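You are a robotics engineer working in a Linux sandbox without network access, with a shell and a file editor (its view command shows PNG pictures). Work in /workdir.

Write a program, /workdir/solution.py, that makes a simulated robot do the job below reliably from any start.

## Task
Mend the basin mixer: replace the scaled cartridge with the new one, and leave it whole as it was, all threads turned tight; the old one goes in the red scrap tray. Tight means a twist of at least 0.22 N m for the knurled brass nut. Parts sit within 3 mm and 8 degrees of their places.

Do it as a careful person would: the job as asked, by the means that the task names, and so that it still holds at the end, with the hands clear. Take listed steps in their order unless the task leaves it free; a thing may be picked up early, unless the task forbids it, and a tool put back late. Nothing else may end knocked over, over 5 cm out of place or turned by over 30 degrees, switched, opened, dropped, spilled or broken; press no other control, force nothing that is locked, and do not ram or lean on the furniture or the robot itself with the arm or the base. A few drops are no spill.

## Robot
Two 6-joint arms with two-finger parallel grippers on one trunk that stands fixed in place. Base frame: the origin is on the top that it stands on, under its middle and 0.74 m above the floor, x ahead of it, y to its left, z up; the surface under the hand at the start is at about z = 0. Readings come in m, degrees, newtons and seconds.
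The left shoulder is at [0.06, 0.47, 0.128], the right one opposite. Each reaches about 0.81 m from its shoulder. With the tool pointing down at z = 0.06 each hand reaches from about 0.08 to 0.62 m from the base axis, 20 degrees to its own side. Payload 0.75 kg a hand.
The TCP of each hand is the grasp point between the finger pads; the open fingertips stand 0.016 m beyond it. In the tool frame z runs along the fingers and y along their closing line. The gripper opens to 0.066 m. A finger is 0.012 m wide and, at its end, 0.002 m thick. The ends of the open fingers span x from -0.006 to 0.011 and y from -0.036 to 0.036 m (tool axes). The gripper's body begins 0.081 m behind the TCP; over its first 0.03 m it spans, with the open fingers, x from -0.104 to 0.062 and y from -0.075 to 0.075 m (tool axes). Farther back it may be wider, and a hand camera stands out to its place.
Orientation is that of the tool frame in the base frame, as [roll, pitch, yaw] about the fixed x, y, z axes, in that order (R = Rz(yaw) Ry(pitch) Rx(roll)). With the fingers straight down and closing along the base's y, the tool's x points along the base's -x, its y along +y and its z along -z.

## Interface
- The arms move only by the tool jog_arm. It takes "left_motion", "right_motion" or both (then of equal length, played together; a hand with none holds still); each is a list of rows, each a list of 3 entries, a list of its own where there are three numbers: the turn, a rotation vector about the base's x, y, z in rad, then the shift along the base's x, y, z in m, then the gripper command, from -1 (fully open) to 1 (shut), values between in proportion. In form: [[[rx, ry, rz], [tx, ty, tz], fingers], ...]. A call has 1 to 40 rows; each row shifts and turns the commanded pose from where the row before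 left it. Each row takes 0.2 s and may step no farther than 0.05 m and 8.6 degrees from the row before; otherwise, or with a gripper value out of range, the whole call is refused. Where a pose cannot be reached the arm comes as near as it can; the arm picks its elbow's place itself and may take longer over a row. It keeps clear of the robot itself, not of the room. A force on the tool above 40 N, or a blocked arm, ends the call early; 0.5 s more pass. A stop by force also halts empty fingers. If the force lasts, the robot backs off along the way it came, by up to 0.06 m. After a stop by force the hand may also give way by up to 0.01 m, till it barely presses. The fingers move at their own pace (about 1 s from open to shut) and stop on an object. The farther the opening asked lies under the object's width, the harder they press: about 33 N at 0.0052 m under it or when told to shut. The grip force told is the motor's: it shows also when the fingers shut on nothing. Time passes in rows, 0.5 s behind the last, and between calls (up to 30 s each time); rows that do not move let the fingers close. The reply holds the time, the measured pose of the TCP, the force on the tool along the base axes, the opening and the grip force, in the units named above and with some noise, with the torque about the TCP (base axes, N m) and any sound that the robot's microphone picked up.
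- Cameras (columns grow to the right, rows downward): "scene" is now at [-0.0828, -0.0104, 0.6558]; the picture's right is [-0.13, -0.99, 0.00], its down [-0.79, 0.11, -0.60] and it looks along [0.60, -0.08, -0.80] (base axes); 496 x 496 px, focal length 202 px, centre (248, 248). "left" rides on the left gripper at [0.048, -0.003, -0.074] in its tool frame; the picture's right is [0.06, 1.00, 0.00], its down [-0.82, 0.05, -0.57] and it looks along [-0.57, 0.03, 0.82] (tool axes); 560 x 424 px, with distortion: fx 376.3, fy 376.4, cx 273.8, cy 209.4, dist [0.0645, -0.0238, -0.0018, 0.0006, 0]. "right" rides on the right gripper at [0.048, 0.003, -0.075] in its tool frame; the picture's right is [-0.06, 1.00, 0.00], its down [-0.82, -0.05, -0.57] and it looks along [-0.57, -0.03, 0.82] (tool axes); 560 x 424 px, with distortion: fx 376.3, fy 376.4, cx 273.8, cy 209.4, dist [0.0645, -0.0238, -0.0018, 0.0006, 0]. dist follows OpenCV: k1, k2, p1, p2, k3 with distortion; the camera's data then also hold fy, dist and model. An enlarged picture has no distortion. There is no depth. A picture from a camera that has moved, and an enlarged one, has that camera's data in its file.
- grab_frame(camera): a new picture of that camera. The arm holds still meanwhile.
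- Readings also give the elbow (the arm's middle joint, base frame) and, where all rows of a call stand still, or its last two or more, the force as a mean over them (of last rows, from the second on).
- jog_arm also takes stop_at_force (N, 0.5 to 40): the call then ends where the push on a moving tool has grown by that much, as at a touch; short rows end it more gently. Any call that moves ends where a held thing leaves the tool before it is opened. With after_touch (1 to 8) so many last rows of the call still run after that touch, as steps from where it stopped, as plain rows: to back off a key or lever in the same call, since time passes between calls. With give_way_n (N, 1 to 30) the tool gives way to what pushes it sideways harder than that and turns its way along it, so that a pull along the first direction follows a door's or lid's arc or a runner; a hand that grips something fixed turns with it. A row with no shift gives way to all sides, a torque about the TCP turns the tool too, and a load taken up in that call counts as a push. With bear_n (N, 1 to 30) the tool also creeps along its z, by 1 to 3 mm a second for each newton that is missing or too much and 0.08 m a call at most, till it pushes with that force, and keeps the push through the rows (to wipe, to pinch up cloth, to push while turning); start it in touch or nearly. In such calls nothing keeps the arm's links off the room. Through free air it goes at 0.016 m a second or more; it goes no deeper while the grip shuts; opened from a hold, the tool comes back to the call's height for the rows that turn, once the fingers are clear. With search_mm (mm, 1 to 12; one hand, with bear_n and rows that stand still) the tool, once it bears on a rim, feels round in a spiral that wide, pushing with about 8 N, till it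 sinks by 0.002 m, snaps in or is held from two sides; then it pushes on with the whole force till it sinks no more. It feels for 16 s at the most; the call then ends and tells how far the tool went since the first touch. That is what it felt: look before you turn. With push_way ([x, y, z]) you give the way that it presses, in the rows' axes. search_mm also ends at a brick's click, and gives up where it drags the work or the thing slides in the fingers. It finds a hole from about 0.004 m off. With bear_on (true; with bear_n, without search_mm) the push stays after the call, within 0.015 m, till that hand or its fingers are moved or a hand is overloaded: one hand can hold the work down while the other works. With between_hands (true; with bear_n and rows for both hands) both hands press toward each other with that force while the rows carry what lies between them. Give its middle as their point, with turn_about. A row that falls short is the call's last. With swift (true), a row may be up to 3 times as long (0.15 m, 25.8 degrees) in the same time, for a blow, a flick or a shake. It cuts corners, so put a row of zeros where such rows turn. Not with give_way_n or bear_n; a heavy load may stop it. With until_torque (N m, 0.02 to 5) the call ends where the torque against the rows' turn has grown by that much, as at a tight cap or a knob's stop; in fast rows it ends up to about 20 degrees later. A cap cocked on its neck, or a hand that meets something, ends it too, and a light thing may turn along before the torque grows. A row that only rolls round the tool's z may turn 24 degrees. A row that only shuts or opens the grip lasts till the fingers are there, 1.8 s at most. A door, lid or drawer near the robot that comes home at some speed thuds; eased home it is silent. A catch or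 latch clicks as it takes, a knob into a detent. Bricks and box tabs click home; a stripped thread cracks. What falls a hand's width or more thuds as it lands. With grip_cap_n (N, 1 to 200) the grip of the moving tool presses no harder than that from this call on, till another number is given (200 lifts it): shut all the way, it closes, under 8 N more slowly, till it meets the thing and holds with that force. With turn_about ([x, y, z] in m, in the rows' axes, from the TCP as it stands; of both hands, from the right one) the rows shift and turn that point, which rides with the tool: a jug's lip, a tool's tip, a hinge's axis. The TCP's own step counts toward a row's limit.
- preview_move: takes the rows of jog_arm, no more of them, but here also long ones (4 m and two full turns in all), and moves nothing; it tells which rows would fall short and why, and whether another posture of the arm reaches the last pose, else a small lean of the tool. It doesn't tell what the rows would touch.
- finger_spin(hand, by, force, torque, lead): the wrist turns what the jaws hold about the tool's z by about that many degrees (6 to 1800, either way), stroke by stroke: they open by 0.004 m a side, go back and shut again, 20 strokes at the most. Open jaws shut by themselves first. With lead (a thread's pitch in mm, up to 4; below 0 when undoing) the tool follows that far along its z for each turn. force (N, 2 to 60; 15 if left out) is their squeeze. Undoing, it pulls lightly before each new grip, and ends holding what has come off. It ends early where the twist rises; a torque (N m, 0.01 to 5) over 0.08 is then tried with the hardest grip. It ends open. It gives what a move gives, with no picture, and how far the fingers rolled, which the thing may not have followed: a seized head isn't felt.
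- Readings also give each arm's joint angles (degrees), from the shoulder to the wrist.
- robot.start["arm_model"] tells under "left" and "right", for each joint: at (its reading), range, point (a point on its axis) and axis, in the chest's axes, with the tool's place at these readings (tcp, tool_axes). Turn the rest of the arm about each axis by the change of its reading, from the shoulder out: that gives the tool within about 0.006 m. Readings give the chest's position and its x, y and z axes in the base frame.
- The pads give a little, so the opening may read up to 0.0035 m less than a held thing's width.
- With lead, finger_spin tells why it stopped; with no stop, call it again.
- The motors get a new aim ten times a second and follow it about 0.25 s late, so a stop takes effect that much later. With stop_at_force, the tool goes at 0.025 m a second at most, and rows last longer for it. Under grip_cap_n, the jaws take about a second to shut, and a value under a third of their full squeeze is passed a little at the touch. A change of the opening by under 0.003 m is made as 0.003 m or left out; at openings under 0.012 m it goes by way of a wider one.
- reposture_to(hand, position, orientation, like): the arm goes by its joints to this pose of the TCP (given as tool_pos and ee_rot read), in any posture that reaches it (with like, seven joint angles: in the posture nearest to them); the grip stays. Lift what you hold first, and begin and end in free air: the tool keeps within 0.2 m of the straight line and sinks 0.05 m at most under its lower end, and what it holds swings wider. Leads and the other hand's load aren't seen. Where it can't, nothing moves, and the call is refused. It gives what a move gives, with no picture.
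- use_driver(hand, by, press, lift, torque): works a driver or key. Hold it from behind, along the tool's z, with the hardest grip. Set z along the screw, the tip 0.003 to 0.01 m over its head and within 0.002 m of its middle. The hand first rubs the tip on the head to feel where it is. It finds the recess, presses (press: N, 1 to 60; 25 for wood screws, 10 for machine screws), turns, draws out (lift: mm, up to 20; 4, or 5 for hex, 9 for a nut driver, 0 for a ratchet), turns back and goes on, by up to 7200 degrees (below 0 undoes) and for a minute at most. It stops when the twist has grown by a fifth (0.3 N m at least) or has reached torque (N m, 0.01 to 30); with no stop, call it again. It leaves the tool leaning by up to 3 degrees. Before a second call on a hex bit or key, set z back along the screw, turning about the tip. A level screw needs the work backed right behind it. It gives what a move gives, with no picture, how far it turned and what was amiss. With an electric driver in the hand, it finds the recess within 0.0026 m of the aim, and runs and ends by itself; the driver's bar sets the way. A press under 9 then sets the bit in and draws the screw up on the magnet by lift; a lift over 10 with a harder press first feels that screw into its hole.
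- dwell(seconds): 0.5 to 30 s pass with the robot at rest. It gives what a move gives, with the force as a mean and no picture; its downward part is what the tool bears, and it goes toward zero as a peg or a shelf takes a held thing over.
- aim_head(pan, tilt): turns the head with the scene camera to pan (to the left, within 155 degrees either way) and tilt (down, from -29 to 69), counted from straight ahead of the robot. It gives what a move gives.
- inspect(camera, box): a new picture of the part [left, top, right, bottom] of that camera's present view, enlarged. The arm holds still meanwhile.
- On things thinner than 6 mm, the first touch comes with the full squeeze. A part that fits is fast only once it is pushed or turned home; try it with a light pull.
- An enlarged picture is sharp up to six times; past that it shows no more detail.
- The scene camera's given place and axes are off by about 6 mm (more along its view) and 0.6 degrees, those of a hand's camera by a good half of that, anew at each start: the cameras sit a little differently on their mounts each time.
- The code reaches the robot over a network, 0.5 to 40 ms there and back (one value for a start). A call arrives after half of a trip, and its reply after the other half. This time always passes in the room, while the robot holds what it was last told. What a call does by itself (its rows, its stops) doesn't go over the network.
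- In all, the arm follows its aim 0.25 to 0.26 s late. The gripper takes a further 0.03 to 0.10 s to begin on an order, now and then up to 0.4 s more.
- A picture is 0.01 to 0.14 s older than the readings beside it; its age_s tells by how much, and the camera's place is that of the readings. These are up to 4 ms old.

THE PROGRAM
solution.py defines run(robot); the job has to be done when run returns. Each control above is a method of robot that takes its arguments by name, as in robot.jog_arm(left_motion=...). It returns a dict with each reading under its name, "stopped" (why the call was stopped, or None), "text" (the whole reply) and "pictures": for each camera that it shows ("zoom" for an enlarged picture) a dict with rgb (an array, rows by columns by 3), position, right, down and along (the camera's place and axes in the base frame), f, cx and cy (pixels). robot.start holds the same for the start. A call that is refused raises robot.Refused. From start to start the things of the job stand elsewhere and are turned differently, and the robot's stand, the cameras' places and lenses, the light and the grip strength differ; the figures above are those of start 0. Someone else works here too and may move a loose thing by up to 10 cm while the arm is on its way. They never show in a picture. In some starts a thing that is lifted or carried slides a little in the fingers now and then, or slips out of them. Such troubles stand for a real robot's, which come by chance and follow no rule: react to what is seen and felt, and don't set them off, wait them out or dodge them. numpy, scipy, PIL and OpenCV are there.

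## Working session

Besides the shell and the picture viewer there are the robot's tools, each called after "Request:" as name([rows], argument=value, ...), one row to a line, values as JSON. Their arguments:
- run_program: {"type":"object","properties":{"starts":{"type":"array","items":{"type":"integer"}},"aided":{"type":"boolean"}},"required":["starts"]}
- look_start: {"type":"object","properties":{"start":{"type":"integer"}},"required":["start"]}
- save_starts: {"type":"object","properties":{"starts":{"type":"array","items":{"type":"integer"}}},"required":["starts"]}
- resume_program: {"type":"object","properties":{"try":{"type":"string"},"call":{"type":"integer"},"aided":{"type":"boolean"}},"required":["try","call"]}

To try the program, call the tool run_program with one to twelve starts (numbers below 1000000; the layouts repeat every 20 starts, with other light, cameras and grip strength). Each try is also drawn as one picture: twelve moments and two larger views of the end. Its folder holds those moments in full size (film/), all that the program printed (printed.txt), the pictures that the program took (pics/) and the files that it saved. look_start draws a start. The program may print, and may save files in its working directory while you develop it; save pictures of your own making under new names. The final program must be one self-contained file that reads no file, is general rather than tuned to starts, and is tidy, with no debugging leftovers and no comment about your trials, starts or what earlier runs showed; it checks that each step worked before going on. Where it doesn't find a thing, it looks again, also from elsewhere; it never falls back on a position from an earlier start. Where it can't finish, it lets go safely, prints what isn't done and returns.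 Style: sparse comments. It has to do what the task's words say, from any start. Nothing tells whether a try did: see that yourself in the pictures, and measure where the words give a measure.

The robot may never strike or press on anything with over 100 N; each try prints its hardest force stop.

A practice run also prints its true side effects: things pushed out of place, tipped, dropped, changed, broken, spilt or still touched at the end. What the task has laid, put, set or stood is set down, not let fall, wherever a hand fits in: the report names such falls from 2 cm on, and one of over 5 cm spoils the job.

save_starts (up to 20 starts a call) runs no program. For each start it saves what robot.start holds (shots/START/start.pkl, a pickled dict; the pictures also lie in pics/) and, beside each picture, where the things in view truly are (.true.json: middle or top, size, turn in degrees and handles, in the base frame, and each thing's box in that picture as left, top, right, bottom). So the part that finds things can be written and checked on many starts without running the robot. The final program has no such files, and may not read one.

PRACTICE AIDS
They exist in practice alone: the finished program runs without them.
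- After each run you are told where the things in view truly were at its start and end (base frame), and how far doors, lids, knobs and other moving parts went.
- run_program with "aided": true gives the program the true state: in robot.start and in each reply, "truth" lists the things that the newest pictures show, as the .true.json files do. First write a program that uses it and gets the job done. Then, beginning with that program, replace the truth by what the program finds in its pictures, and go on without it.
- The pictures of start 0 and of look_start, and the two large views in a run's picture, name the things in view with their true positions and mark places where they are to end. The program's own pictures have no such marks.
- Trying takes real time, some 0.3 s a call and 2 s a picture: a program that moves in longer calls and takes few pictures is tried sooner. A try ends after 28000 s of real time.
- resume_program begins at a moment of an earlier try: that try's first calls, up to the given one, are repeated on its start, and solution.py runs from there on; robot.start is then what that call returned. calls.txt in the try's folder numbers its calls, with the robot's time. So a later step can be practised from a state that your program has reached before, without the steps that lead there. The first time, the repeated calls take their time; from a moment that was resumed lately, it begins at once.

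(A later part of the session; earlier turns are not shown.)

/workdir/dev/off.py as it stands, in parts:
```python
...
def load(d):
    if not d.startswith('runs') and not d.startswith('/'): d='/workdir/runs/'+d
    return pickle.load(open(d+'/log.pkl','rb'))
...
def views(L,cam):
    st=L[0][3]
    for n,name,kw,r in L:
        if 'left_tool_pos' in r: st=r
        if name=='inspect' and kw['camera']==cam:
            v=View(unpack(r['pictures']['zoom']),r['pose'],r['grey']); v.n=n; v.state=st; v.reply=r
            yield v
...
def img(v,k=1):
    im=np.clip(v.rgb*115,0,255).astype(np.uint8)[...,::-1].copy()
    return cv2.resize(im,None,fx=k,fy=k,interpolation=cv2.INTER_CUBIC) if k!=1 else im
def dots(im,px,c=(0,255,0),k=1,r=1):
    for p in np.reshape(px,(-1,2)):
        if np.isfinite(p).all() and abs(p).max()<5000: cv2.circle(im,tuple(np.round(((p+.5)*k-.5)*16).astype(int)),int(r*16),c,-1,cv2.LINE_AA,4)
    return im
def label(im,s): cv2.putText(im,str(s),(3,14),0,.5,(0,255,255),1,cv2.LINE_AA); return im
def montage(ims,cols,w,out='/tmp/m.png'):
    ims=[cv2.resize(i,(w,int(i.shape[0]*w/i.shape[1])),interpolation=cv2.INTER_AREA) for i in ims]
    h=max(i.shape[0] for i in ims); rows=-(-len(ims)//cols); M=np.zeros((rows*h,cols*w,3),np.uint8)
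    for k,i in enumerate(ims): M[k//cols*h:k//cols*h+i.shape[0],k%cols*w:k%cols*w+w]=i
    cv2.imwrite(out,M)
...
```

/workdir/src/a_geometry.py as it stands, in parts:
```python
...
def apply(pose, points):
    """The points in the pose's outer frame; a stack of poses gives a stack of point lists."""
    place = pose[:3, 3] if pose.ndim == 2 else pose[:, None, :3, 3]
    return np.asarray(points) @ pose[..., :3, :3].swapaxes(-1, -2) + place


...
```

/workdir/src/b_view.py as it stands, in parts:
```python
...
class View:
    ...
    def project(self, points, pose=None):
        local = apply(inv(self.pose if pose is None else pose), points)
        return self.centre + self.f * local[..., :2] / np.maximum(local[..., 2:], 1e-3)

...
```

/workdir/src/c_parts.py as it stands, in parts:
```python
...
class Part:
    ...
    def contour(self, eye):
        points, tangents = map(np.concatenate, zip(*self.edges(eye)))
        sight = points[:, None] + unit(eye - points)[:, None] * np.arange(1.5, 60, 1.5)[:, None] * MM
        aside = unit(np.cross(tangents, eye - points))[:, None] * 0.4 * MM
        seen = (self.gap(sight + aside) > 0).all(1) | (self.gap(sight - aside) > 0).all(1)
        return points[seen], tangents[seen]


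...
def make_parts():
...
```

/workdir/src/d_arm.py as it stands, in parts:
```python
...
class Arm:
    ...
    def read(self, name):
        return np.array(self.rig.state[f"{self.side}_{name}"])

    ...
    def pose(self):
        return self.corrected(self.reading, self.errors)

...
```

Request:
run_program(starts=[121,122,123,124,125,126,127,128,129,130,131,134], aided=true)

```text
start 121: the program ran to its end; ended at 1061 s after 1018 calls; force stops 0; side effects: none; picture: runs/020_start121/film.png
truly, at the start (base frame, m): new cartridge middle [0.224, -0.046, 0.035], turned -108.0 degrees; chrome cover middle [0.255, 0.1, 0.138], turned -90.0 degrees; mixer lever middle [0.255, 0.135, 0.167], turned -90.0 degrees; red scrap tray top [0.317, -0.141, 0.004], turned 6.0 degrees; mixer leaflet middle [0.595, 0.071, 0.133], turned -72.0 degrees; red scrap tray middle [0.317, -0.141, 0.014], turned 6.0 degrees
truly, at the end (base frame, m): new cartridge middle [0.224, -0.046, 0.035], turned -108.0 degrees; chrome cover middle [0.233, 0.297, 0.014], turned -14.0 degrees; knurled brass nut middle [0.115, 0.12, 0.009], turned -99.0 degrees; mixer lever middle [0.144, 0.255, 0.014], turned -90.0 degrees; scaled cartridge middle [0.319, -0.274, 0.035], turned -93.0 degrees; red scrap tray top [0.317, -0.141, 0.004], turned 6.0 degrees; red scrap tray middle [0.317, -0.141, 0.014], turned 6.0 degrees
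The old cartridge: the tray has moved; trying again.
The old cartridge: the tray has moved; trying again.
The old cartridge: the tray has moved; trying again.
The old cartridge: the tray has moved; trying again.
The old cartridge: the tray has moved; trying again.
The old cartridge: the tray has moved; trying again.
The old cartridge: the tray has moved; trying again.
The old cartridge: the tray has moved; trying again.
The old cartridge: the tray has moved; trying again.
The old cartridge: the tray has moved; trying again.
The old cartridge: the tray has moved; trying again.
The old cartridge: the tray has moved; trying again.
The old cartridge: the tray has moved; trying again.
Stopped: too many mishaps with the old cartridge. Not done: put the old cartridge in the tray; fit the new cartridge; fit the nut; fit the cover; fit the lever; check the tray and clear the hands.

start 122: the program ran to its end; ended at 951 s after 904 calls; force stops 0; side effects: none; picture: runs/020_start122/film.png
truly, at the start (base frame, m): new cartridge middle [0.141, -0.145, 0.035], turned -60.0 degrees; chrome cover middle [0.305, 0.05, 0.138], turned -90.0 degrees; mixer lever middle [0.305, 0.084, 0.167], turned -90.0 degrees; red scrap tray top [0.37, -0.125, 0.004], turned 111.0 degrees; red scrap tray middle [0.37, -0.125, 0.014], turned 111.0 degrees; mixer leaflet middle [0.605, -0.032, 0.133], turned -79.0 degrees
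truly, at the end (base frame, m): chrome cover middle [0.305, 0.051, 0.138], turned -90.0 degrees; mixer lever middle [0.305, 0.084, 0.167], turned -90.0 degrees; scaled cartridge middle [0.387, -0.134, 0.039], turned -88.0 degrees; red scrap tray top [0.37, -0.125, 0.004], turned 111.0 degrees
The old cartridge: the tray has moved; trying again.
The old cartridge: the tray has moved; trying again.
The old cartridge: the tray has moved; trying again.
The old cartridge: the tray has moved; trying again.
The old cartridge: the tray has moved; trying again.
The mixer is mended.

start 123: the program ran to its end; ended at 676 s after 605 calls; force stops 0; side effects: none; picture: runs/020_start123/film.png
truly, at the start (base frame, m): new cartridge middle [0.166, -0.062, 0.035], turned 51.0 degrees; chrome cover middle [0.305, 0.1, 0.138], turned -90.0 degrees; mixer lever middle [0.305, 0.135, 0.167], turned -90.0 degrees; red scrap tray top [0.354, -0.111, 0.004], turned -179.0 degrees; mixer leaflet middle [0.627, 0.04, 0.133], turned -108.0 degrees; red scrap tray middle [0.354, -0.111, 0.014], turned -179.0 degrees
truly, at the end (base frame, m): chrome cover middle [0.305, 0.101, 0.138], turned -91.0 degrees; mixer lever middle [0.304, 0.134, 0.167], turned -88.0 degrees; scaled cartridge middle [0.331, -0.114, 0.039], turned -93.0 degrees; red scrap tray top [0.354, -0.111, 0.004], turned -179.0 degrees
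The mixer is mended.

start 124: the program ran to its end; ended at 1043 s after 952 calls; force stops 0; side effects: none; picture: runs/020_start124/film.png
truly, at the start (base frame, m): new cartridge middle [0.321, -0.055, 0.035], turned 108.0 degrees; chrome cover middle [0.205, 0.1, 0.138], turned -90.0 degrees; mixer lever middle [0.205, 0.134, 0.167], turned -90.0 degrees; red scrap tray top [0.296, -0.193, 0.004], turned -87.0 degrees; red scrap tray middle [0.296, -0.193, 0.014], turned -87.0 degrees; mixer leaflet middle [0.527, 0.071, 0.133], turned -108.0 degrees
truly, at the end (base frame, m): new cartridge middle [0.321, -0.055, 0.035], turned 108.0 degrees; chrome cover middle [0.101, 0.231, 0.014], turned -89.0 degrees; knurled brass nut middle [0.313, 0.225, 0.009], turned -96.0 degrees; mixer lever middle [0.253, 0.333, 0.014], turned -89.0 degrees; scaled cartridge middle [0.219, -0.074, 0.035], turned 47.0 degrees; red scrap tray top [0.296, -0.193, 0.004], turned -87.0 degrees; red scrap tray middle [0.296, -0.193, 0.014], turned -87.0 degrees
The old cartridge: the tray has moved; trying again.
The old cartridge: the tray has moved; trying again.
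The old cartridge: the tray has moved; trying again.
The old cartridge: the tray has moved; trying again.
The old cartridge: it slipped out of the fingers; trying again.
The old cartridge: the tray has moved; trying again.
The old cartridge: the tray has moved; trying again.
The old cartridge: the tray has moved; trying again.
The old cartridge: the tray has moved; trying again.
The old cartridge: the fingers missed it; trying again.
The old cartridge: the tray has moved; trying again.
The old cartridge: the tray has moved; trying again.
The old cartridge: the tray has moved; trying again.
Stopped: too many mishaps with the old cartridge. Not done: put the old cartridge in the tray; fit the new cartridge; fit the nut; fit the cover; fit the lever; check the tray and clear the hands.

start 125: the program ran to its end; ended at 1080 s after 1026 calls; force stops 0; side effects: none; picture: runs/020_start125/film.png
truly, at the start (base frame, m): new cartridge middle [0.238, -0.097, 0.035], turned -151.0 degrees; chrome cover middle [0.305, 0.1, 0.138], turned -90.0 degrees; mixer lever middle [0.305, 0.134, 0.167], turned -90.0 degrees; red scrap tray top [0.429, -0.086, 0.004], turned -7.0 degrees; red scrap tray middle [0.429, -0.086, 0.014], turned -7.0 degrees; mixer leaflet middle [0.629, 0.199, 0.133], turned -89.0 degrees
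truly, at the end (base frame, m): new cartridge middle [0.238, -0.097, 0.035], turned -151.0 degrees; chrome cover middle [0.277, 0.3, 0.014], turned -87.0 degrees; knurled brass nut middle [0.157, 0.117, 0.009], turned -90.0 degrees; mixer lever middle [0.189, 0.253, 0.014], turned -92.0 degrees; scaled cartridge middle [0.458, -0.216, 0.035], turned -104.0 degrees; red scrap tray top [0.429, -0.086, 0.004], turned -7.0 degrees
The old cartridge: the tray has moved; trying again.
The old cartridge: the tray has moved; trying again.
The old cartridge: the tray has moved; trying again.
The old cartridge: the tray has moved; trying again.
The old cartridge: it slipped out of the fingers; trying again.
The old cartridge: the tray has moved; trying again.
The old cartridge: the tray has moved; trying again.
The old cartridge: the tray has moved; trying again.
The old cartridge: the tray has moved; trying again.
The old cartridge: the tray has moved; trying again.
The old cartridge: the tray has moved; trying again.
The old cartridge: the tray has moved; trying again.
The old cartridge: the tray has moved; trying again.
Stopped: too many mishaps with the old cartridge. Not done: put the old cartridge in the tray; fit the new cartridge; fit the nut; fit the cover; fit the lever; check the tray and clear the hands.

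start 126: the program ran to its end; ended at 1214 s after 1043 calls; force stops 0; side effects: none; picture: runs/020_start126/film.png
truly, at the start (base frame, m): new cartridge middle [0.243, -0.127, 0.035], turned 173.0 degrees; chrome cover middle [0.255, 0.05, 0.138], turned -90.0 degrees; mixer lever middle [0.255, 0.085, 0.167], turned -90.0 degrees; red scrap tray top [0.127, -0.015, 0.004], turned 94.0 degrees; mixer leaflet middle [0.516, -0.078, 0.133], turned -109.0 degrees; red scrap tray middle [0.127, -0.015, 0.014], turned 94.0 degrees
truly, at the end (base frame, m): new cartridge middle [0.243, -0.127, 0.035], turned 173.0 degrees; chrome cover middle [0.226, 0.237, 0.014], turned -90.0 degrees; knurled brass nut middle [0.347, 0.18, 0.009], turned -105.0 degrees; mixer lever middle [0.138, 0.193, 0.014], turned -90.0 degrees; scaled cartridge middle [0.378, 0.09, 0.035], turned -99.0 degrees; red scrap tray top [0.127, -0.015, 0.004], turned 94.0 degrees
The old cartridge: the tray has moved; trying again.
The old cartridge: the tray has moved; trying again.
The old cartridge: the tray has moved; trying again.
The old cartridge: the tray has moved; trying again.
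The old cartridge: the tray has moved; trying again.
The old cartridge: the tray has moved; trying again.
The old cartridge: the tray has moved; trying again.
The old cartridge: the tray has moved; trying again.
The old cartridge: the tray has moved; trying again.
The old cartridge: the tray has moved; trying again.
The old cartridge: the tray has moved; trying again.
The old cartridge: the tray has moved; trying again.
The old cartridge: the tray has moved; trying again.
The old cartridge: the tray has moved; trying again.
Stopped: too many mishaps with the old cartridge. Not done: put the old cartridge in the tray; fit the new cartridge; fit the nut; fit the cover; fit the lever; check the tray and clear the hands.

start 127: the program ran to its end; ended at 1234 s after 1084 calls; force stops 0; side effects: none; picture: runs/020_start127/film.png
truly, at the start (base frame, m): new cartridge middle [0.169, -0.193, 0.035], turned 16.0 degrees; chrome cover middle [0.305, 0.1, 0.138], turned -90.0 degrees; mixer lever middle [0.305, 0.134, 0.167], turned -90.0 degrees; red scrap tray top [0.393, -0.067, 0.004], turned 84.0 degrees; red scrap tray middle [0.393, -0.067, 0.014], turned 84.0 degrees; mixer leaflet middle [0.668, 0.108, 0.133], turned -93.0 degrees
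truly, at the end (base frame, m): new cartridge middle [0.169, -0.193, 0.035], turned 16.0 degrees; chrome cover middle [0.218, 0.238, 0.014], turned -149.0 degrees; knurled brass nut middle [0.309, 0.294, 0.009], turned 46.0 degrees; mixer lever middle [0.124, 0.223, 0.013], turned -77.0 degrees; scaled cartridge middle [0.278, -0.068, 0.035], turned -87.0 degrees; red scrap tray top [0.393, -0.067, 0.004], turned 84.0 degrees
The lever: it slipped out of the fingers; trying again.
The nut: it slipped out of the fingers; trying again.
The nut: it slipped out of the fingers; trying again.
The old cartridge: the tray has moved; trying again.
The old cartridge: the tray has moved; trying again.
The old cartridge: the tray has moved; trying again.
The old cartridge: the tray has moved; trying again.
The old cartridge: it slipped out of the fingers; trying again.
The old cartridge: the fingers missed it; trying again.
The old cartridge: the tray has moved; trying again.
The old cartridge: the tray has moved; trying again.
The old cartridge: the tray has moved; trying again.
The old cartridge: the tray has moved; trying again.
The old cartridge: the tray has moved; trying again.
The old cartridge: the tray has moved; trying again.
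The old cartridge: the tray has moved; trying again.
Stopped: too many mishaps with the old cartridge. Not done: put the old cartridge in the tray; fit the new cartridge; fit the nut; fit the cover; fit the lever; check the tray and clear the hands.

start 128: the program ran to its end; ended at 681 s after 630 calls; force stops 0; side effects: none; picture: runs/020_start128/film.png
truly, at the start (base frame, m): new cartridge middle [0.133, 0.015, 0.035], turned -48.0 degrees; chrome cover middle [0.155, 0.15, 0.138], turned -90.0 degrees; mixer lever middle [0.155, 0.185, 0.167], turned -90.0 degrees; red scrap tray top [0.198, -0.118, 0.004], turned -80.0 degrees
truly, at the end (base frame, m): chrome cover middle [0.155, 0.15, 0.138], turned -89.0 degrees; mixer lever middle [0.155, 0.185, 0.167], turned -90.0 degrees; scaled cartridge middle [0.2, -0.12, 0.039], turned -89.0 degrees; red scrap tray top [0.198, -0.118, 0.004], turned -80.0 degrees
The old cartridge: the tray has moved; trying again.
The mixer is mended.

start 129: the program ran to its end; ended at 1068 s after 988 calls; force stops 0; side effects: none; picture: runs/020_start129/film.png
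truly, at the start (base frame, m): new cartridge middle [0.148, 0.006, 0.035], turned -120.0 degrees; chrome cover middle [0.255, 0.1, 0.138], turned -90.0 degrees; mixer lever middle [0.255, 0.135, 0.167], turned -90.0 degrees; red scrap tray top [0.292, -0.121, 0.004], turned -65.0 degrees; mixer leaflet middle [0.528, -0.01, 0.133], turned -89.0 degrees
truly, at the end (base frame, m): new cartridge middle [0.148, 0.006, 0.035], turned -120.0 degrees; chrome cover middle [0.127, 0.151, 0.014], turned -90.0 degrees; knurled brass nut middle [0.246, 0.3, 0.009], turned -43.0 degrees; mixer lever middle [0.155, 0.288, 0.014], turned -89.0 degrees; scaled cartridge middle [0.178, -0.151, 0.035], turned 24.0 degrees; red scrap tray top [0.293, -0.121, 0.004], turned -64.0 degrees
The old cartridge: the tray has moved; trying again.
The old cartridge: the tray has moved; trying again.
The old cartridge: the tray has moved; trying again.
The old cartridge: the tray has moved; trying again.
The old cartridge: the tray has moved; trying again.
The old cartridge: the tray has moved; trying again.
The old cartridge: it slipped out of the fingers; trying again.
The old cartridge: the tray has moved; trying again.
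The old cartridge: the tray has moved; trying again.
The old cartridge: the tray has moved; trying again.
The old cartridge: the tray has moved; trying again.
The old cartridge: the tray has moved; trying again.
The old cartridge: the tray has moved; trying again.
Stopped: too many mishaps with the old cartridge. Not done: put the old cartridge in the tray; fit the new cartridge; fit the nut; fit the cover; fit the lever; check the tray and clear the hands.

start 130: the program ran to its end; ended at 546 s after 461 calls; force stops 0; side effects: none; picture: runs/020_start130/film.png
truly, at the start (base frame, m): new cartridge middle [0.324, 0.224, 0.035], turned -108.0 degrees; chrome cover middle [0.255, 0.15, 0.138], turned -90.0 degrees; mixer lever middle [0.255, 0.185, 0.167], turned -90.0 degrees; red scrap tray top [0.354, 0.002, 0.004], turned -115.0 degrees
truly, at the end (base frame, m): new cartridge middle [0.324, 0.224, 0.035], turned -108.0 degrees; chrome cover middle [0.249, 0.342, 0.014], turned -15.0 degrees; knurled brass nut middle [0.132, 0.132, 0.009], turned -94.0 degrees; mixer lever middle [0.099, 0.272, 0.014], turned -86.0 degrees; scaled cartridge middle [0.246, -0.078, 0.039], turned -91.0 degrees; red scrap tray top [0.288, -0.056, 0.004], turned -115.0 degrees
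The old cartridge: the tray has moved; trying again.
The old cartridge: the tray has moved; trying again.
The old cartridge: the tray has moved; trying again.
The old cartridge: the tray has moved; trying again.
Stopped: the old cartridge is out of reach. Not done: put the old cartridge in the tray; fit the new cartridge; fit the nut; fit the cover; fit the lever; check the tray and clear the hands.

start 131: the program ran to its end; ended at 1003 s after 944 calls; force stops 0; side effects: none; picture: runs/020_start131/film.png
truly, at the start (base frame, m): new cartridge middle [0.21, -0.139, 0.035], turned -61.0 degrees; chrome cover middle [0.305, 0.15, 0.138], turned -90.0 degrees; mixer lever middle [0.305, 0.185, 0.167], turned -90.0 degrees; red scrap tray top [0.474, -0.111, 0.004], turned -64.0 degrees; mixer leaflet middle [0.63, 0.25, 0.133], turned -76.0 degrees
truly, at the end (base frame, m): chrome cover middle [0.305, 0.151, 0.138], turned -91.0 degrees; mixer lever middle [0.305, 0.185, 0.167], turned -90.0 degrees; scaled cartridge middle [0.481, -0.13, 0.039], turned -92.0 degrees; red scrap tray top [0.474, -0.111, 0.004], turned -64.0 degrees
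The old cartridge: the tray has moved; trying again.
The old cartridge: the tray has moved; trying again.
The old cartridge: the tray has moved; trying again.
The old cartridge: the tray has moved; trying again.
The old cartridge: the tray has moved; trying again.
The old cartridge: the fingers missed it; trying again.
The mixer is mended.

start 134: the program ran to its end; ended at 1043 s after 955 calls; force stops 0; side effects: none; picture: runs/020_start134/film.png
truly, at the start (base frame, m): new cartridge middle [0.416, -0.12, 0.035], turned 13.0 degrees; chrome cover middle [0.305, 0.0, 0.138], turned -90.0 degrees; mixer lever middle [0.305, 0.034, 0.167], turned -90.0 degrees; red scrap tray top [0.277, -0.188, 0.004], turned -106.0 degrees; red scrap tray middle [0.277, -0.188, 0.014], turned -106.0 degrees; mixer leaflet middle [0.609, -0.002, 0.133], turned -87.0 degrees
truly, at the end (base frame, m): new cartridge middle [0.416, -0.12, 0.035], turned 13.0 degrees; chrome cover middle [0.175, 0.049, 0.014], turned -90.0 degrees; knurled brass nut middle [0.294, 0.199, 0.009], turned -37.0 degrees; mixer lever middle [0.204, 0.185, 0.014], turned -89.0 degrees; scaled cartridge middle [0.175, -0.135, 0.035], turned -87.0 degrees; red scrap tray top [0.277, -0.188, 0.004], turned -106.0 degrees; red scrap tray middle [0.277, -0.188, 0.014], turned -106.0 degrees
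The old cartridge: the tray has moved; trying again.
The old cartridge: the tray has moved; trying again.
The old cartridge: the tray has moved; trying again.
The old cartridge: the tray has moved; trying again.
The old cartridge: the tray has moved; trying again.
The old cartridge: the tray has moved; trying again.
The old cartridge: the tray has moved; trying again.
The old cartridge: the tray has moved; trying again.
The old cartridge: the tray has moved; trying again.
The old cartridge: the tray has moved; trying again.
The old cartridge: the tray has moved; trying again.
The old cartridge: the tray has moved; trying again.
The old cartridge: the tray has moved; trying again.
The old cartridge: the tray has moved; trying again.
Stopped: too many mishaps with the old cartridge. Not done: put the old cartridge in the tray; fit the new cartridge; fit the nut; fit the cover; fit the lever; check the tray and clear the hands.
```

```bash
cd /workdir; for s in 121 122 123 124 126 130; do echo == $s; grep -h "tray" runs/020_start$s/out.txt | grep -v PRINT | head -12; done; cat dev/off.py dev/a7.py sh.sh
```

```text
== 121
[6] tray [ 335.4 -139.3    0. ] lean 0.0 yaw 6.1
[6] survey mixer [271.4 104.4   0. ] lean 0.0 yaw 0.2 tray [ 335.4 -139.3    0. ] lean 0.0 yaw 6.1 leaflet None 
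[299] tray None
[326] tray [ 335.3 -139.6   -0. ] lean 0.0 yaw -173.6
[352] tray None
[380] tray [ 335.4 -139.9   -0. ] lean 0.0 yaw -173.2
[411] tray None
[442] tray [ 335.6 -139.5   -0. ] lean 0.0 yaw -173.6
[468] tray None
[504] tray [ 335.3 -139.1    0. ] lean 0.0 yaw -173.2
[531] tray None
[559] tray [ 335.4 -139.3    0. ] lean 0.0 yaw 6.2
== 122
[6] tray [ 361.3 -122.7    0. ] lean 0.0 yaw 110.7
[6] survey mixer [297.2  52.3   0. ] lean 0.0 yaw -0.1 tray [ 361.3 -122.7    0. ] lean 0.0 yaw 110.7 leaflet [507.8 -46.8   0. ] lean 0.0 yaw 10.7 
[247] tray None
[278] tray [ 361.6 -122.7   -0. ] lean 0.0 yaw -69.9
[305] tray [ 364.2 -177.5    0. ] lean 0.0 yaw 90.9
[356] tray [ 368.1 -114.1    0. ] lean 0.0 yaw 118.2
[412] tray [ 368.7 -174.2   -0. ] lean 0.0 yaw -89.6
[466] tray [ 370.9 -113.8    0. ] lean 0.0 yaw 122.8
[523] tray [ 384.5 -106.6    0. ] lean 0.0 yaw 132.1
== 123
[6] tray [ 364.3 -115.1    0. ] lean 0.0 yaw 0.6
[6] survey mixer [312.3  96.8   0. ] lean 0.0 yaw 0.8 tray [ 364.3 -115.1    0. ] lean 0.0 yaw 0.6 leaflet [546.3  63.6   0. ] lean 0.0 yaw -15.8 
[295] tray [364.  -98.5  -0. ] lean 0.0 yaw -179.3
== 124
[6] tray [ 298.7 -179.9    0. ] lean 0.0 yaw 93.5
[6] survey mixer [204.5 113.1   0. ] lean 0.0 yaw 0.6 tray [ 298.7 -179.9    0. ] lean 0.0 yaw 93.5 leaflet None 
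[297] tray [ 314.4 -171.8    0. ] lean 0.0 yaw 109.3
[351] tray None
[383] tray [ 298.3 -180.1    0. ] lean 0.0 yaw 93.8
[412] tray None
[440] tray [ 298.6 -179.8   -0. ] lean 0.0 yaw -86.0
[467] tray None
[495] tray [ 298.8 -180.     0. ] lean 0.0 yaw 93.5
[570] tray None
[598] tray [ 299.1 -181.     0. ] lean 0.0 yaw 94.3
[622] tray None
== 126
[6] tray [116.9 -12.2   0. ] lean 0.0 yaw 93.1
[6] survey mixer [244.4  52.6   0. ] lean 0.0 yaw -0.3 tray [116.9 -12.2   0. ] lean 0.0 yaw 93.1 leaflet [417.4 -47.8   0. ] lean 0.0 yaw -18.6 
[243] tray None
[279] tray [116.6 -12.1  -0. ] lean 0.0 yaw 93.2
[303] tray None
[336] tray [116.7 -12.6   0. ] lean 0.0 yaw 93.0
[360] tray None
[387] tray [117.4 -12.7   0. ] lean 0.0 yaw 93.1
[420] tray None
[449] tray [116.6 -12.6  -0. ] lean 0.0 yaw 93.8
[473] tray None
[502] tray [116.8 -12.3   0. ] lean 0.0 yaw 93.1
== 130
[6] tray [356.4  -8.5  -0. ] lean 0.0 yaw -114.9
[6] survey mixer [256.2 139.4   0. ] lean 0.0 yaw 0.1 tray [356.4  -8.5  -0. ] lean 0.0 yaw -114.9 leaflet [501.4  68.    0. ] lean 0.0 yaw 0.4 
[258] tray [364.  -22.6   0. ] lean 0.0 yaw -137.2
[320] tray [380.2 -41.3  -0. ] lean 0.0 yaw -147.2
[379] tray None
[405] tray [356.1  -8.5  -0. ] lean 0.0 yaw 63.9
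[428] tray None
[460] tray [289.  -66.6   0. ] lean 0.0 yaw 65.1
# offline helpers: exec src, load logs
import glob,pickle,sys,numpy as np,cv2,time
np.set_printoptions(precision=4,suppress=True,linewidth=200)
for _f in sorted(glob.glob('/workdir/src/*.py')): exec(compile(open(_f).read(),_f,'exec'))
def load(d):
    if not d.startswith('runs') and not d.startswith('/'): d='/workdir/runs/'+d
    return pickle.load(open(d+'/log.pkl','rb'))
def unpack(p): return dict(p,rgb=cv2.imdecode(p['rgb'],1)) if p['rgb'].ndim<3 else p
class Fake:
    def __init__(s,L):
        s.start=dict(L[0][3]); s.start['pictures']={c:unpack(p) for c,p in s.start['pictures'].items()}
def views(L,cam):
    st=L[0][3]
    for n,name,kw,r in L:
        if 'left_tool_pos' in r: st=r
        if name=='inspect' and kw['camera']==cam:
            v=View(unpack(r['pictures']['zoom']),r['pose'],r['grey']); v.n=n; v.state=st; v.reply=r
            yield v
def truth(r,name):
    for t in r.get('truth',[]):
        if t['name']==name and 'centre' in t: return t
def img(v,k=1):
    im=np.clip(v.rgb*115,0,255).astype(np.uint8)[...,::-1].copy()
    return cv2.resize(im,None,fx=k,fy=k,interpolation=cv2.INTER_CUBIC) if k!=1 else im
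def dots(im,px,c=(0,255,0),k=1,r=1):
    for p in np.reshape(px,(-1,2)):
        if np.isfinite(p).all() and abs(p).max()<5000: cv2.circle(im,tuple(np.round(((p+.5)*k-.5)*16).astype(int)),int(r*16),c,-1,cv2.LINE_AA,4)
    return im
def label(im,s): cv2.putText(im,str(s),(3,14),0,.5,(0,255,255),1,cv2.LINE_AA); return im
def montage(ims,cols,w,out='/tmp/m.png'):
    ims=[cv2.resize(i,(w,int(i.shape[0]*w/i.shape[1])),interpolation=cv2.INTER_AREA) for i in ims]
    h=max(i.shape[0] for i in ims); rows=-(-len(ims)//cols); M=np.zeros((rows*h,cols*w,3),np.uint8)
    for k,i in enumerate(ims): M[k//cols*h:k//cols*h+i.shape[0],k%cols*w:k%cols*w+w]=i
    cv2.imwrite(out,M)
def plot(series,out='/tmp/m.png',W=1800,H=260):
    ims=[]
    for name,x,ys in series:
        im=np.full((H,W,3),255,np.uint8); x=np.array(x,float); ys=[np.array(y,float) for y in ys]
        lo=min(np.nanmin(y) for y in ys); hi=max(np.nanmax(y) for y in ys)
        px=lambda v:((v-x.min())/(np.ptp(x)+1e-9)*(W-60)+50).astype(int); py=lambda v:(H-15-(v-lo)/(hi-lo+1e-9)*(H-30)).astype(int)
        st=10**np.floor(np.log10((hi-lo)/2.5+1e-9)); st*=5 if (hi-lo)/st>14 else 1
        for g in np.arange(np.ceil(lo/st),hi/st)*st: cv2.line(im,(50,int(py(g))),(W,int(py(g))),(200,200,200) if abs(g)>1e-9 else (90,90,90)); cv2.putText(im,f'{g:.3g}',(2,int(py(g))+4),0,.4,(0,0,0))
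        for g in np.linspace(x.min(),x.max(),16): cv2.putText(im,f'{g:.0f}',(int(px(g))-8,H-2),0,.4,(0,0,0))
        for y,c in zip(ys,[(0,0,255),(255,0,0),(0,150,0),(0,0,0),(200,0,200)]): cv2.polylines(im,[np.c_[px(x),py(y)].astype(np.int32)],False,c,1,cv2.LINE_AA)
        cv2.putText(im,name,(60,12),0,.5,(0,0,0)); ims.append(im)
    cv2.imwrite(out,np.vstack(ims))
exec(open('/workdir/dev/off.py').read())
L=load(sys.argv[1]); a,z=int(sys.argv[2]),int(sys.argv[3])
V=[v for c in('left','right','scene') for v in views(L,c) if a<=v.n<=z]; V.sort(key=lambda v:v.n)
montage([label(img(v),v.n) for v in V],int(sys.argv[4]),int(sys.argv[5]))
#!/bin/bash
# sh.sh RUN [from to] : compact log; with a call range also the fine steps
f=$(ls -d /workdir/runs/*$1 | tail -1)/out.txt
if [ -z "$2" ]; then grep -v '    \. ' $f; else awk -F'[][]' -v a=$2 -v b=$3 '$2+0>=a && $2+0<=b' $f; fi | sed -e 's/  */ /g; s/\[ /[/g; s/ \]/]/g; s/\. \. /. /; s/steer \. //' | cut -c1-170
```

```bash
cd /workdir && cat > dev/a20.py <<'E'
exec(open('/workdir/dev/off.py').read())
ims=[]
for s,ns in ((121,[299]),(122,[247,305,356]),(123,[295]),(124,[297]),(126,[243]),(130,[258,428])):
    L=load(f'020_start{s}')
    for c in('left','right'):
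        for v in views(L,c):
            if v.n in ns: ims.append(label(img(v),f'{s} {v.n} {c}'))
montage(ims,3,560)
E
python3 dev/a20.py
```

```text
(no output)
```

View /tmp/m.png

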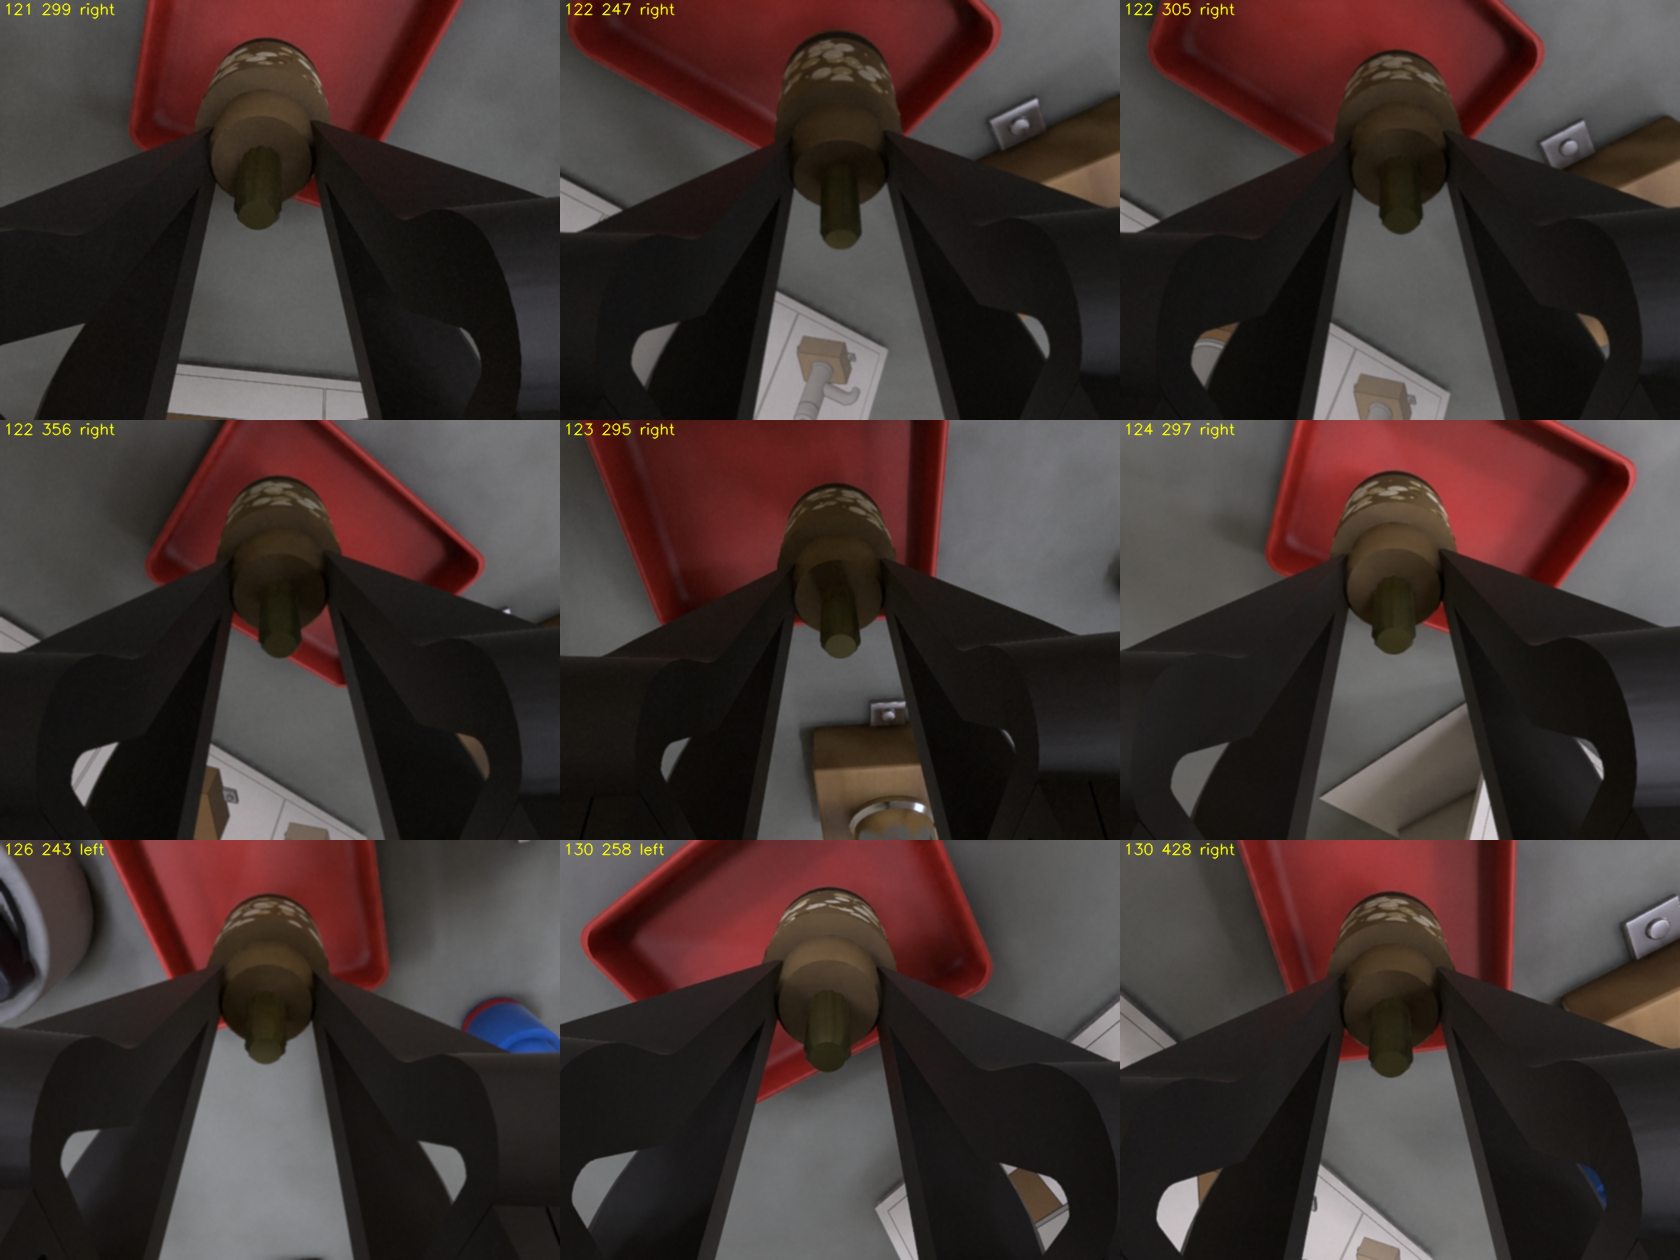

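```bash
cd /workdir && for s in 121 122 123 124 125 126 127 128 129 130 131 134; do echo == $s; grep -hE "STOP|HEARD|PRINT|EXC|cpu .* wall" runs/020_start$s/out.txt | grep -v "tray has moved" | cut -c1-150; done
```

```text
== 121
[66] HEARD pop
[990] PRINT Stopped: too many mishaps with the old cartridge. Not done: put the old cartridge in the tray; fit the new cartridge; fit the nut; fit the
[1018] cpu 72.7 wall 806
== 122
[67] HEARD pop
[898] HEARD snap
[904] PRINT The mixer is mended.
[904] cpu 43.1 wall 737
== 123
[69] HEARD pop
[598] HEARD snap
[605] PRINT The mixer is mended.
[605] cpu 31.7 wall 530
== 124
[67] HEARD pop
[524] STOP stopped in row 6 (right hand): the held thing left the tool; the commanded pose is now the measured one
[524] PRINT The old cartridge: it slipped out of the fingers; trying again.
[773] PRINT The old cartridge: the fingers missed it; trying again.
[923] PRINT Stopped: too many mishaps with the old cartridge. Not done: put the old cartridge in the tray; fit the new cartridge; fit the nut; fit the
[952] cpu 57.2 wall 789
== 125
[73] HEARD pop
[532] STOP stopped in row 7 (right hand): the held thing left the tool; the commanded pose is now the measured one
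[532] PRINT The old cartridge: it slipped out of the fingers; trying again.
[998] PRINT Stopped: too many mishaps with the old cartridge. Not done: put the old cartridge in the tray; fit the new cartridge; fit the nut; fit the
[1026] cpu 79.6 wall 815
== 126
[69] HEARD pop
[1010] PRINT Stopped: too many mishaps with the old cartridge. Not done: put the old cartridge in the tray; fit the new cartridge; fit the nut; fit th
[1043] cpu 68.2 wall 903
== 127
[74] HEARD pop
[80] STOP stopped in row 7 (left hand): the held thing left the tool; the commanded pose is now the measured one
[80] HEARD thud
[80] PRINT The lever: it slipped out of the fingers; trying again.
[192] STOP stopped in row 2 (left hand): the held thing left the tool; the commanded pose is now the measured one
[192] PRINT The nut: it slipped out of the fingers; trying again.
[221] STOP stopped in row 7 (left hand): the held thing left the tool; the commanded pose is now the measured one
[221] PRINT The nut: it slipped out of the fingers; trying again.
[621] STOP stopped in row 5 (right hand): the held thing left the tool; the commanded pose is now the measured one
[621] PRINT The old cartridge: it slipped out of the fingers; trying again.
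[643] PRINT The old cartridge: the fingers missed it; trying again.
[1053] PRINT Stopped: too many mishaps with the old cartridge. Not done: put the old cartridge in the tray; fit the new cartridge; fit the nut; fit th
[1084] cpu 81.1 wall 915
== 128
[67] HEARD pop
[624] HEARD snap
[630] PRINT The mixer is mended.
[630] cpu 27.6 wall 548
== 129
[65] HEARD pop
[627] STOP stopped in row 7 (right hand): the held thing left the tool; the commanded pose is now the measured one
[627] PRINT The old cartridge: it slipped out of the fingers; trying again.
[961] PRINT Stopped: too many mishaps with the old cartridge. Not done: put the old cartridge in the tray; fit the new cartridge; fit the nut; fit the
[988] cpu 60.0 wall 790
== 130
[71] HEARD pop
[460] PRINT Stopped: the old cartridge is out of reach. Not done: put the old cartridge in the tray; fit the new cartridge; fit the nut; fit the cover
[461] cpu 55.4 wall 449
== 131
[67] HEARD pop
[548] PRINT The old cartridge: the fingers missed it; trying again.
[938] HEARD snap
[944] PRINT The mixer is mended.
[944] cpu 56.7 wall 799
== 134
[64] HEARD pop
[931] PRINT Stopped: too many mishaps with the old cartridge. Not done: put the old cartridge in the tray; fit the new cartridge; fit the nut; fit the
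[955] cpu 52.4 wall 768
```

```bash
cd /workdir && ./sh.sh 020_start130 | tail -32
```

```text
[417] advance left=0.6 limit=9 F=[1.2 0.3 1.9] Tz=-0.02 w=41.0 pad=[252.7 -91.8 43.4] tilt=0.5 
[418] close_on F=[0.7 -0.1 5.9] Tz=-0.03 w=23.6 pad=[251.9 -91.9 42.5] tilt=0.6 load=[252.5 -91. -0.3] lean 0.1 yaw -0.0 
[425] advance left=-1.2 limit=32 F=[0. 1.7 -2.9] Tz=0.03 w=23.6 pad=[252.7 -92.1 55.7] tilt=1.2 load=[253.2 -91.6 12.9] lean 0.6 yaw 0.3 
[425] lift F=[0. 1.7 -2.9] Tz=0.03 w=23.6 pad=[252.7 -92.1 55.7] tilt=1.2 load=[253.2 -91.6 12.9] lean 0.6 yaw 0.3 
[426] travel F=[-1.3 -0.7 -0.1] Tz=0.0 w=23.6 pad=[356.4 -7.8 96.9] tilt=0.4 load=[357.1 -6.8 54.1] lean 0.3 yaw 0.1 
[428] tray None
[428] PRINT The old cartridge: the tray has moved; trying again.
[430] advance left=-0.1 limit=32 F=[-1.8 -1. -2.] Tz=-0.01 w=23.6 pad=[357. -6.8 107.1] tilt=0.5 load=[357.7 -5.8 64.3] lean 0.3 yaw 0.2 
[430] lift F=[-1.8 -1. -2.] Tz=-0.01 w=23.6 pad=[357. -6.8 107.1] tilt=0.5 load=[357.7 -5.8 64.3] lean 0.3 yaw 0.2 
[431] travel F=[1.4 0.8 -2.] Tz=0.04 w=23.6 pad=[249.8 -96.4 51.3] tilt=2.9 load=[249.8 -97.1 8.5] lean 2.4 yaw 0.0 
[431] > set_down [250.1 -90. 0.1] lean 0.3 yaw 0.2
[433] feel q=0.90 hold=[0.9 0.1 54.4] [250.1 -96.1 9.7] lean 1.8 yaw 0.1 TRUE c=[248.5 -92.6 45.] foot=0.009 tilt=2 yaw=-91.0 
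[439] settle F=[1.5 3.5 -1.6] Tz=0.03 w=23.6 pad=[249.4 -90.6 56.] tilt=0.7 load=[250.3 -89.6 13.6] lean 0.7 yaw 0.3 
[447] advance left=0.6 limit=10 F=[0. -0.2 -0.3] Tz=-0.03 w=23.6 pad=[249.5 -91.1 47.1] tilt=0.7 load=[250.7 -89.8 4.7] lean 1.2 yaw 0.2 
[448] advance left=12.3 limit=4.5 F=[0.1 -0.9 7.4] Tz=0.02 w=23.6 pad=[249.4 -91.1 46.8] tilt=0.6 load=[250.6 -89.8 4.4] lean 1.1 yaw 0.3 
[449] relax F=[-0.6 -2.9 -1.2] Tz=0.02 w=23.6 pad=[248.7 -92.2 46.9] tilt=0.7 
[451] back_off F=[-0.2 0.1 -2.7] Tz=0.01 w=39.6 pad=[247.8 -93.9 83.] tilt=1.6 
[453] examine q=0.93 [249.5 -91.3 3.8] lean 0.1 yaw 0.3 TRUE c=[247.5 -88.6 39.] foot=0.004 tilt=0 yaw=-91.0 
[453] relax F=[1. 1.4 -2.4] Tz=0.02 w=39.6 pad=[247.8 -93.8 83.4] tilt=1.5 
[454] let_go F=[0.3 0.8 -2.1] Tz=0.0 w=65.6 pad=[248.1 -93.5 84.4] tilt=1.5 
[455] travel F=[-0.2 -0.3 -2.5] Tz=0.03 w=65.6 pad=[277. -468.6 285.2] tilt=0.4 
[457] search [307. -44. 0.] q=0.00 None TRUE c=[247.5 -88.6 39.] foot=0.004 tilt=0 yaw=-91.0 cpu 4.1
[458] search [141. 95. 0.] q=0.69 [124.2 119.9 -0.3] lean 7.1 yaw -0.2 cpu 4.0
[459] search [353. 198. 0.] q=0.84 [322.7 160.5 34.4] lean 131.4 yaw -117.2 cpu 3.5
[459] find old cartridge [322.7 160.5 34.4] lean 131.4 yaw -117.2 cpu 11.8
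[460] tray [289. -66.6 0.] lean 0.0 yaw 65.1
[460] ! stopover Failed the old cartridge is out of reach
[460] ! repeat Failed the old cartridge is out of reach
[460] PRINT Stopped: the old cartridge is out of reach. Not done: put the old cartridge in the tray; fit the new cartridge; fit the nut; fit the cover; fit the lever; che
[460] relax F=[-0.2 -0.3 -2.5] Tz=0.03 w=65.6 pad=[277. -468.6 285.2] tilt=0.4 
[461] let_go F=[0. -0.6 0.3] Tz=0.0 w=65.6 pad=[277.3 -468.7 287.9] tilt=0.1 
[461] cpu 55.4 wall 449
```

```bash
cd /workdir && cat > dev/a21.py <<'E'
# a21.py RUN n n n ... : pictures with tracker results drawn
exec(open('/workdir/dev/off.py').read())
ims=[]; P={p.name:p for p in make_parts()}
for arg in sys.argv[3:]:
    run,ns=arg.split(':'); ns=[int(n) for n in ns.split(',')]
    L=load(run)
    V=sorted([v for c in('left','right','scene') for v in views(L,c) if v.n in ns],key=lambda v:v.n)
    for v in V:
        im=img(v); s=''
        T=v.reply.get('tracks',[])
        if T:
            name,p0,(pose,q),*_=max(T,key=lambda t:t[2][1])
            pts,_=P[name].contour(apply(inv(pose),v.pose[:3,3])); dots(im,v.project(apply(pose,pts))); s=f'{name} {q:.2f}'
        ims.append(label(im,f'{run[-3:]} {v.n} {s}'))
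montage(ims,int(sys.argv[1]),int(sys.argv[2]))
E
python3 dev/a21.py 4 480 020_start130:456,457,458,459; ./sh.sh 020_start124 | awk -F'[][]' '$2+0>=755 && $2+0<=790'; ./sh.sh 020_start131 | awk -F'[][]' '$2+0>=530 && $2+0<=565'
```

```text
[755] examine q=0.95 [218.8 -62.3 -1.] lean 0.4 yaw -0.0 TRUE c=[219.4 -62.7 35.] foot=0.0 tilt=0 yaw=47.0 
[761] settle F=[-1. -1.9 0.1] Tz=0.02 w=41.0 pad=[219. -62.2 81.] tilt=0.8 
[772] advance left=-0.9 limit=9 F=[0.6 0.8 2.] Tz=0.0 w=41.0 pad=[218.8 -62.5 41.1] tilt=0.6 
[773] ! close_on Retry the fingers missed it
[773] PRINT The old cartridge: the fingers missed it; trying again.
[773] relax F=[-0.6 -2.7 1.3] Tz=-0.01 w=23.6 pad=[218.1 -63.7 38.9] tilt=1.1 
[775] back_off F=[0. 0.5 -3.2] Tz=-0.01 w=65.5 pad=[217.2 -67. 60.2] tilt=2.8 
[775] let_go F=[0. 0.5 -3.2] Tz=-0.01 w=65.5 pad=[217.2 -67. 60.2] tilt=2.8 
[776] travel F=[-1.2 0.5 -4.5] Tz=-0.02 w=65.5 pad=[277.5 -469.8 286.6] tilt=0.1 
[778] search [217. -68. 0.] q=0.95 [219.6 -62.9 0.2] lean 0.4 yaw 0.0 TRUE c=[220.4 -62.7 35.] foot=0.0 tilt=0 yaw=48.0 
[778] find old cartridge [219.6 -62.9 0.2] lean 0.4 yaw 0.0 TRUE c=[220.4 -62.7 35.] foot=0.0 tilt=0 yaw=48.0 
[778] > reach_for right old cartridge at [219.6 -62.9 0.2] lean 0.4 yaw 0.0 pitch 0 q=[68. 33. 82. 0. 64. 8.]
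[779] travel F=[-2.7 -3.3 -0.4] Tz=-0.01 w=40.7 pad=[222.2 -67.9 90.2] tilt=0.7 
[781] examine q=0.93 [219.2 -62.7 -1.1] lean 0.4 yaw -0.0 TRUE c=[220.4 -62.7 35.] foot=0.0 tilt=0 yaw=48.0 
[783] settle F=[-1.7 -3.7 0.4] Tz=-0.05 w=40.7 pad=[219. -62.5 80.5] tilt=0.4 
[530] search [551. -241. 0.] q=0.89 [547.2 -239. 0.7] lean 0.4 yaw 0.0 TRUE c=[548.7 -239.4 35.] foot=0.0 tilt=0 yaw=-91.0 cpu 4.2
[530] find old cartridge [547.2 -239. 0.7] lean 0.4 yaw 0.0 TRUE c=[548.7 -239.4 35.] foot=0.0 tilt=0 yaw=-91.0 cpu 4.3
[531] tray [476.4 -105.6 0.] lean 0.0 yaw 117.3
[531] > reach_for right old cartridge at [547.2 -239. 0.7] lean 0.4 yaw 0.0 pitch 0 q=[25. 54. 46. 0. 80. -5.]
[532] travel F=[-2.7 -1.7 0.3] Tz=0.01 w=40.6 pad=[547.7 -241.2 91.6] tilt=0.9 
[534] examine q=0.95 [549.7 -239.8 0.1] lean 0.3 yaw 0.0 TRUE c=[548.7 -239.4 35.] foot=0.0 tilt=0 yaw=-91.0 
[537] settle F=[0.4 0. 0.6] Tz=0.01 w=40.6 pad=[550. -239.9 79.8] tilt=0.3 
[547] advance left=-2.2 limit=9 F=[-2.8 -0.3 1.8] Tz=0.03 w=40.6 pad=[549.2 -240.4 41.] tilt=0.5 
[548] ! close_on Retry the fingers missed it
[548] PRINT The old cartridge: the fingers missed it; trying again.
[548] relax F=[-5.1 -1.8 0.9] Tz=0.01 w=23.5 pad=[548.7 -240.2 40.] tilt=0.4 
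[550] back_off F=[0.1 -0.2 -2.5] Tz=0.0 w=66.0 pad=[546.6 -241.3 59.1] tilt=1.6 
[550] let_go F=[0.1 -0.2 -2.5] Tz=0.0 w=66.0 pad=[546.6 -241.3 59.1] tilt=1.6 
[551] travel F=[0.6 0.5 -2.1] Tz=0.04 w=66.0 pad=[277.4 -468.3 283.5] tilt=0.6 
[553] search [551. -240. 0.] q=0.90 [546.9 -238.6 0.8] lean 0.5 yaw 0.0 TRUE c=[548.7 -238.4 35.] foot=0.0 tilt=0 yaw=-91.0 
[553] find old cartridge [546.9 -238.6 0.8] lean 0.5 yaw 0.0 TRUE c=[548.7 -238.4 35.] foot=0.0 tilt=0 yaw=-91.0 
[553] > reach_for right old cartridge at [546.9 -238.6 0.8] lean 0.5 yaw 0.0 pitch 0 q=[25. 54. 46. 0. 80. -5.]
[554] travel F=[-6.4 -3.2 -1.7] Tz=-0.01 w=40.8 pad=[546.5 -240.2 90.] tilt=0.6 
[556] examine q=0.94 [549.4 -239.8 -0.] lean 0.2 yaw -0.0 TRUE c=[548.7 -238.4 35.] foot=0.0 tilt=0 yaw=-91.0 
[558] settle F=[-4.8 -2.5 -0.6] Tz=0.03 w=40.8 pad=[549.7 -239.2 82.2] tilt=0.4 
```

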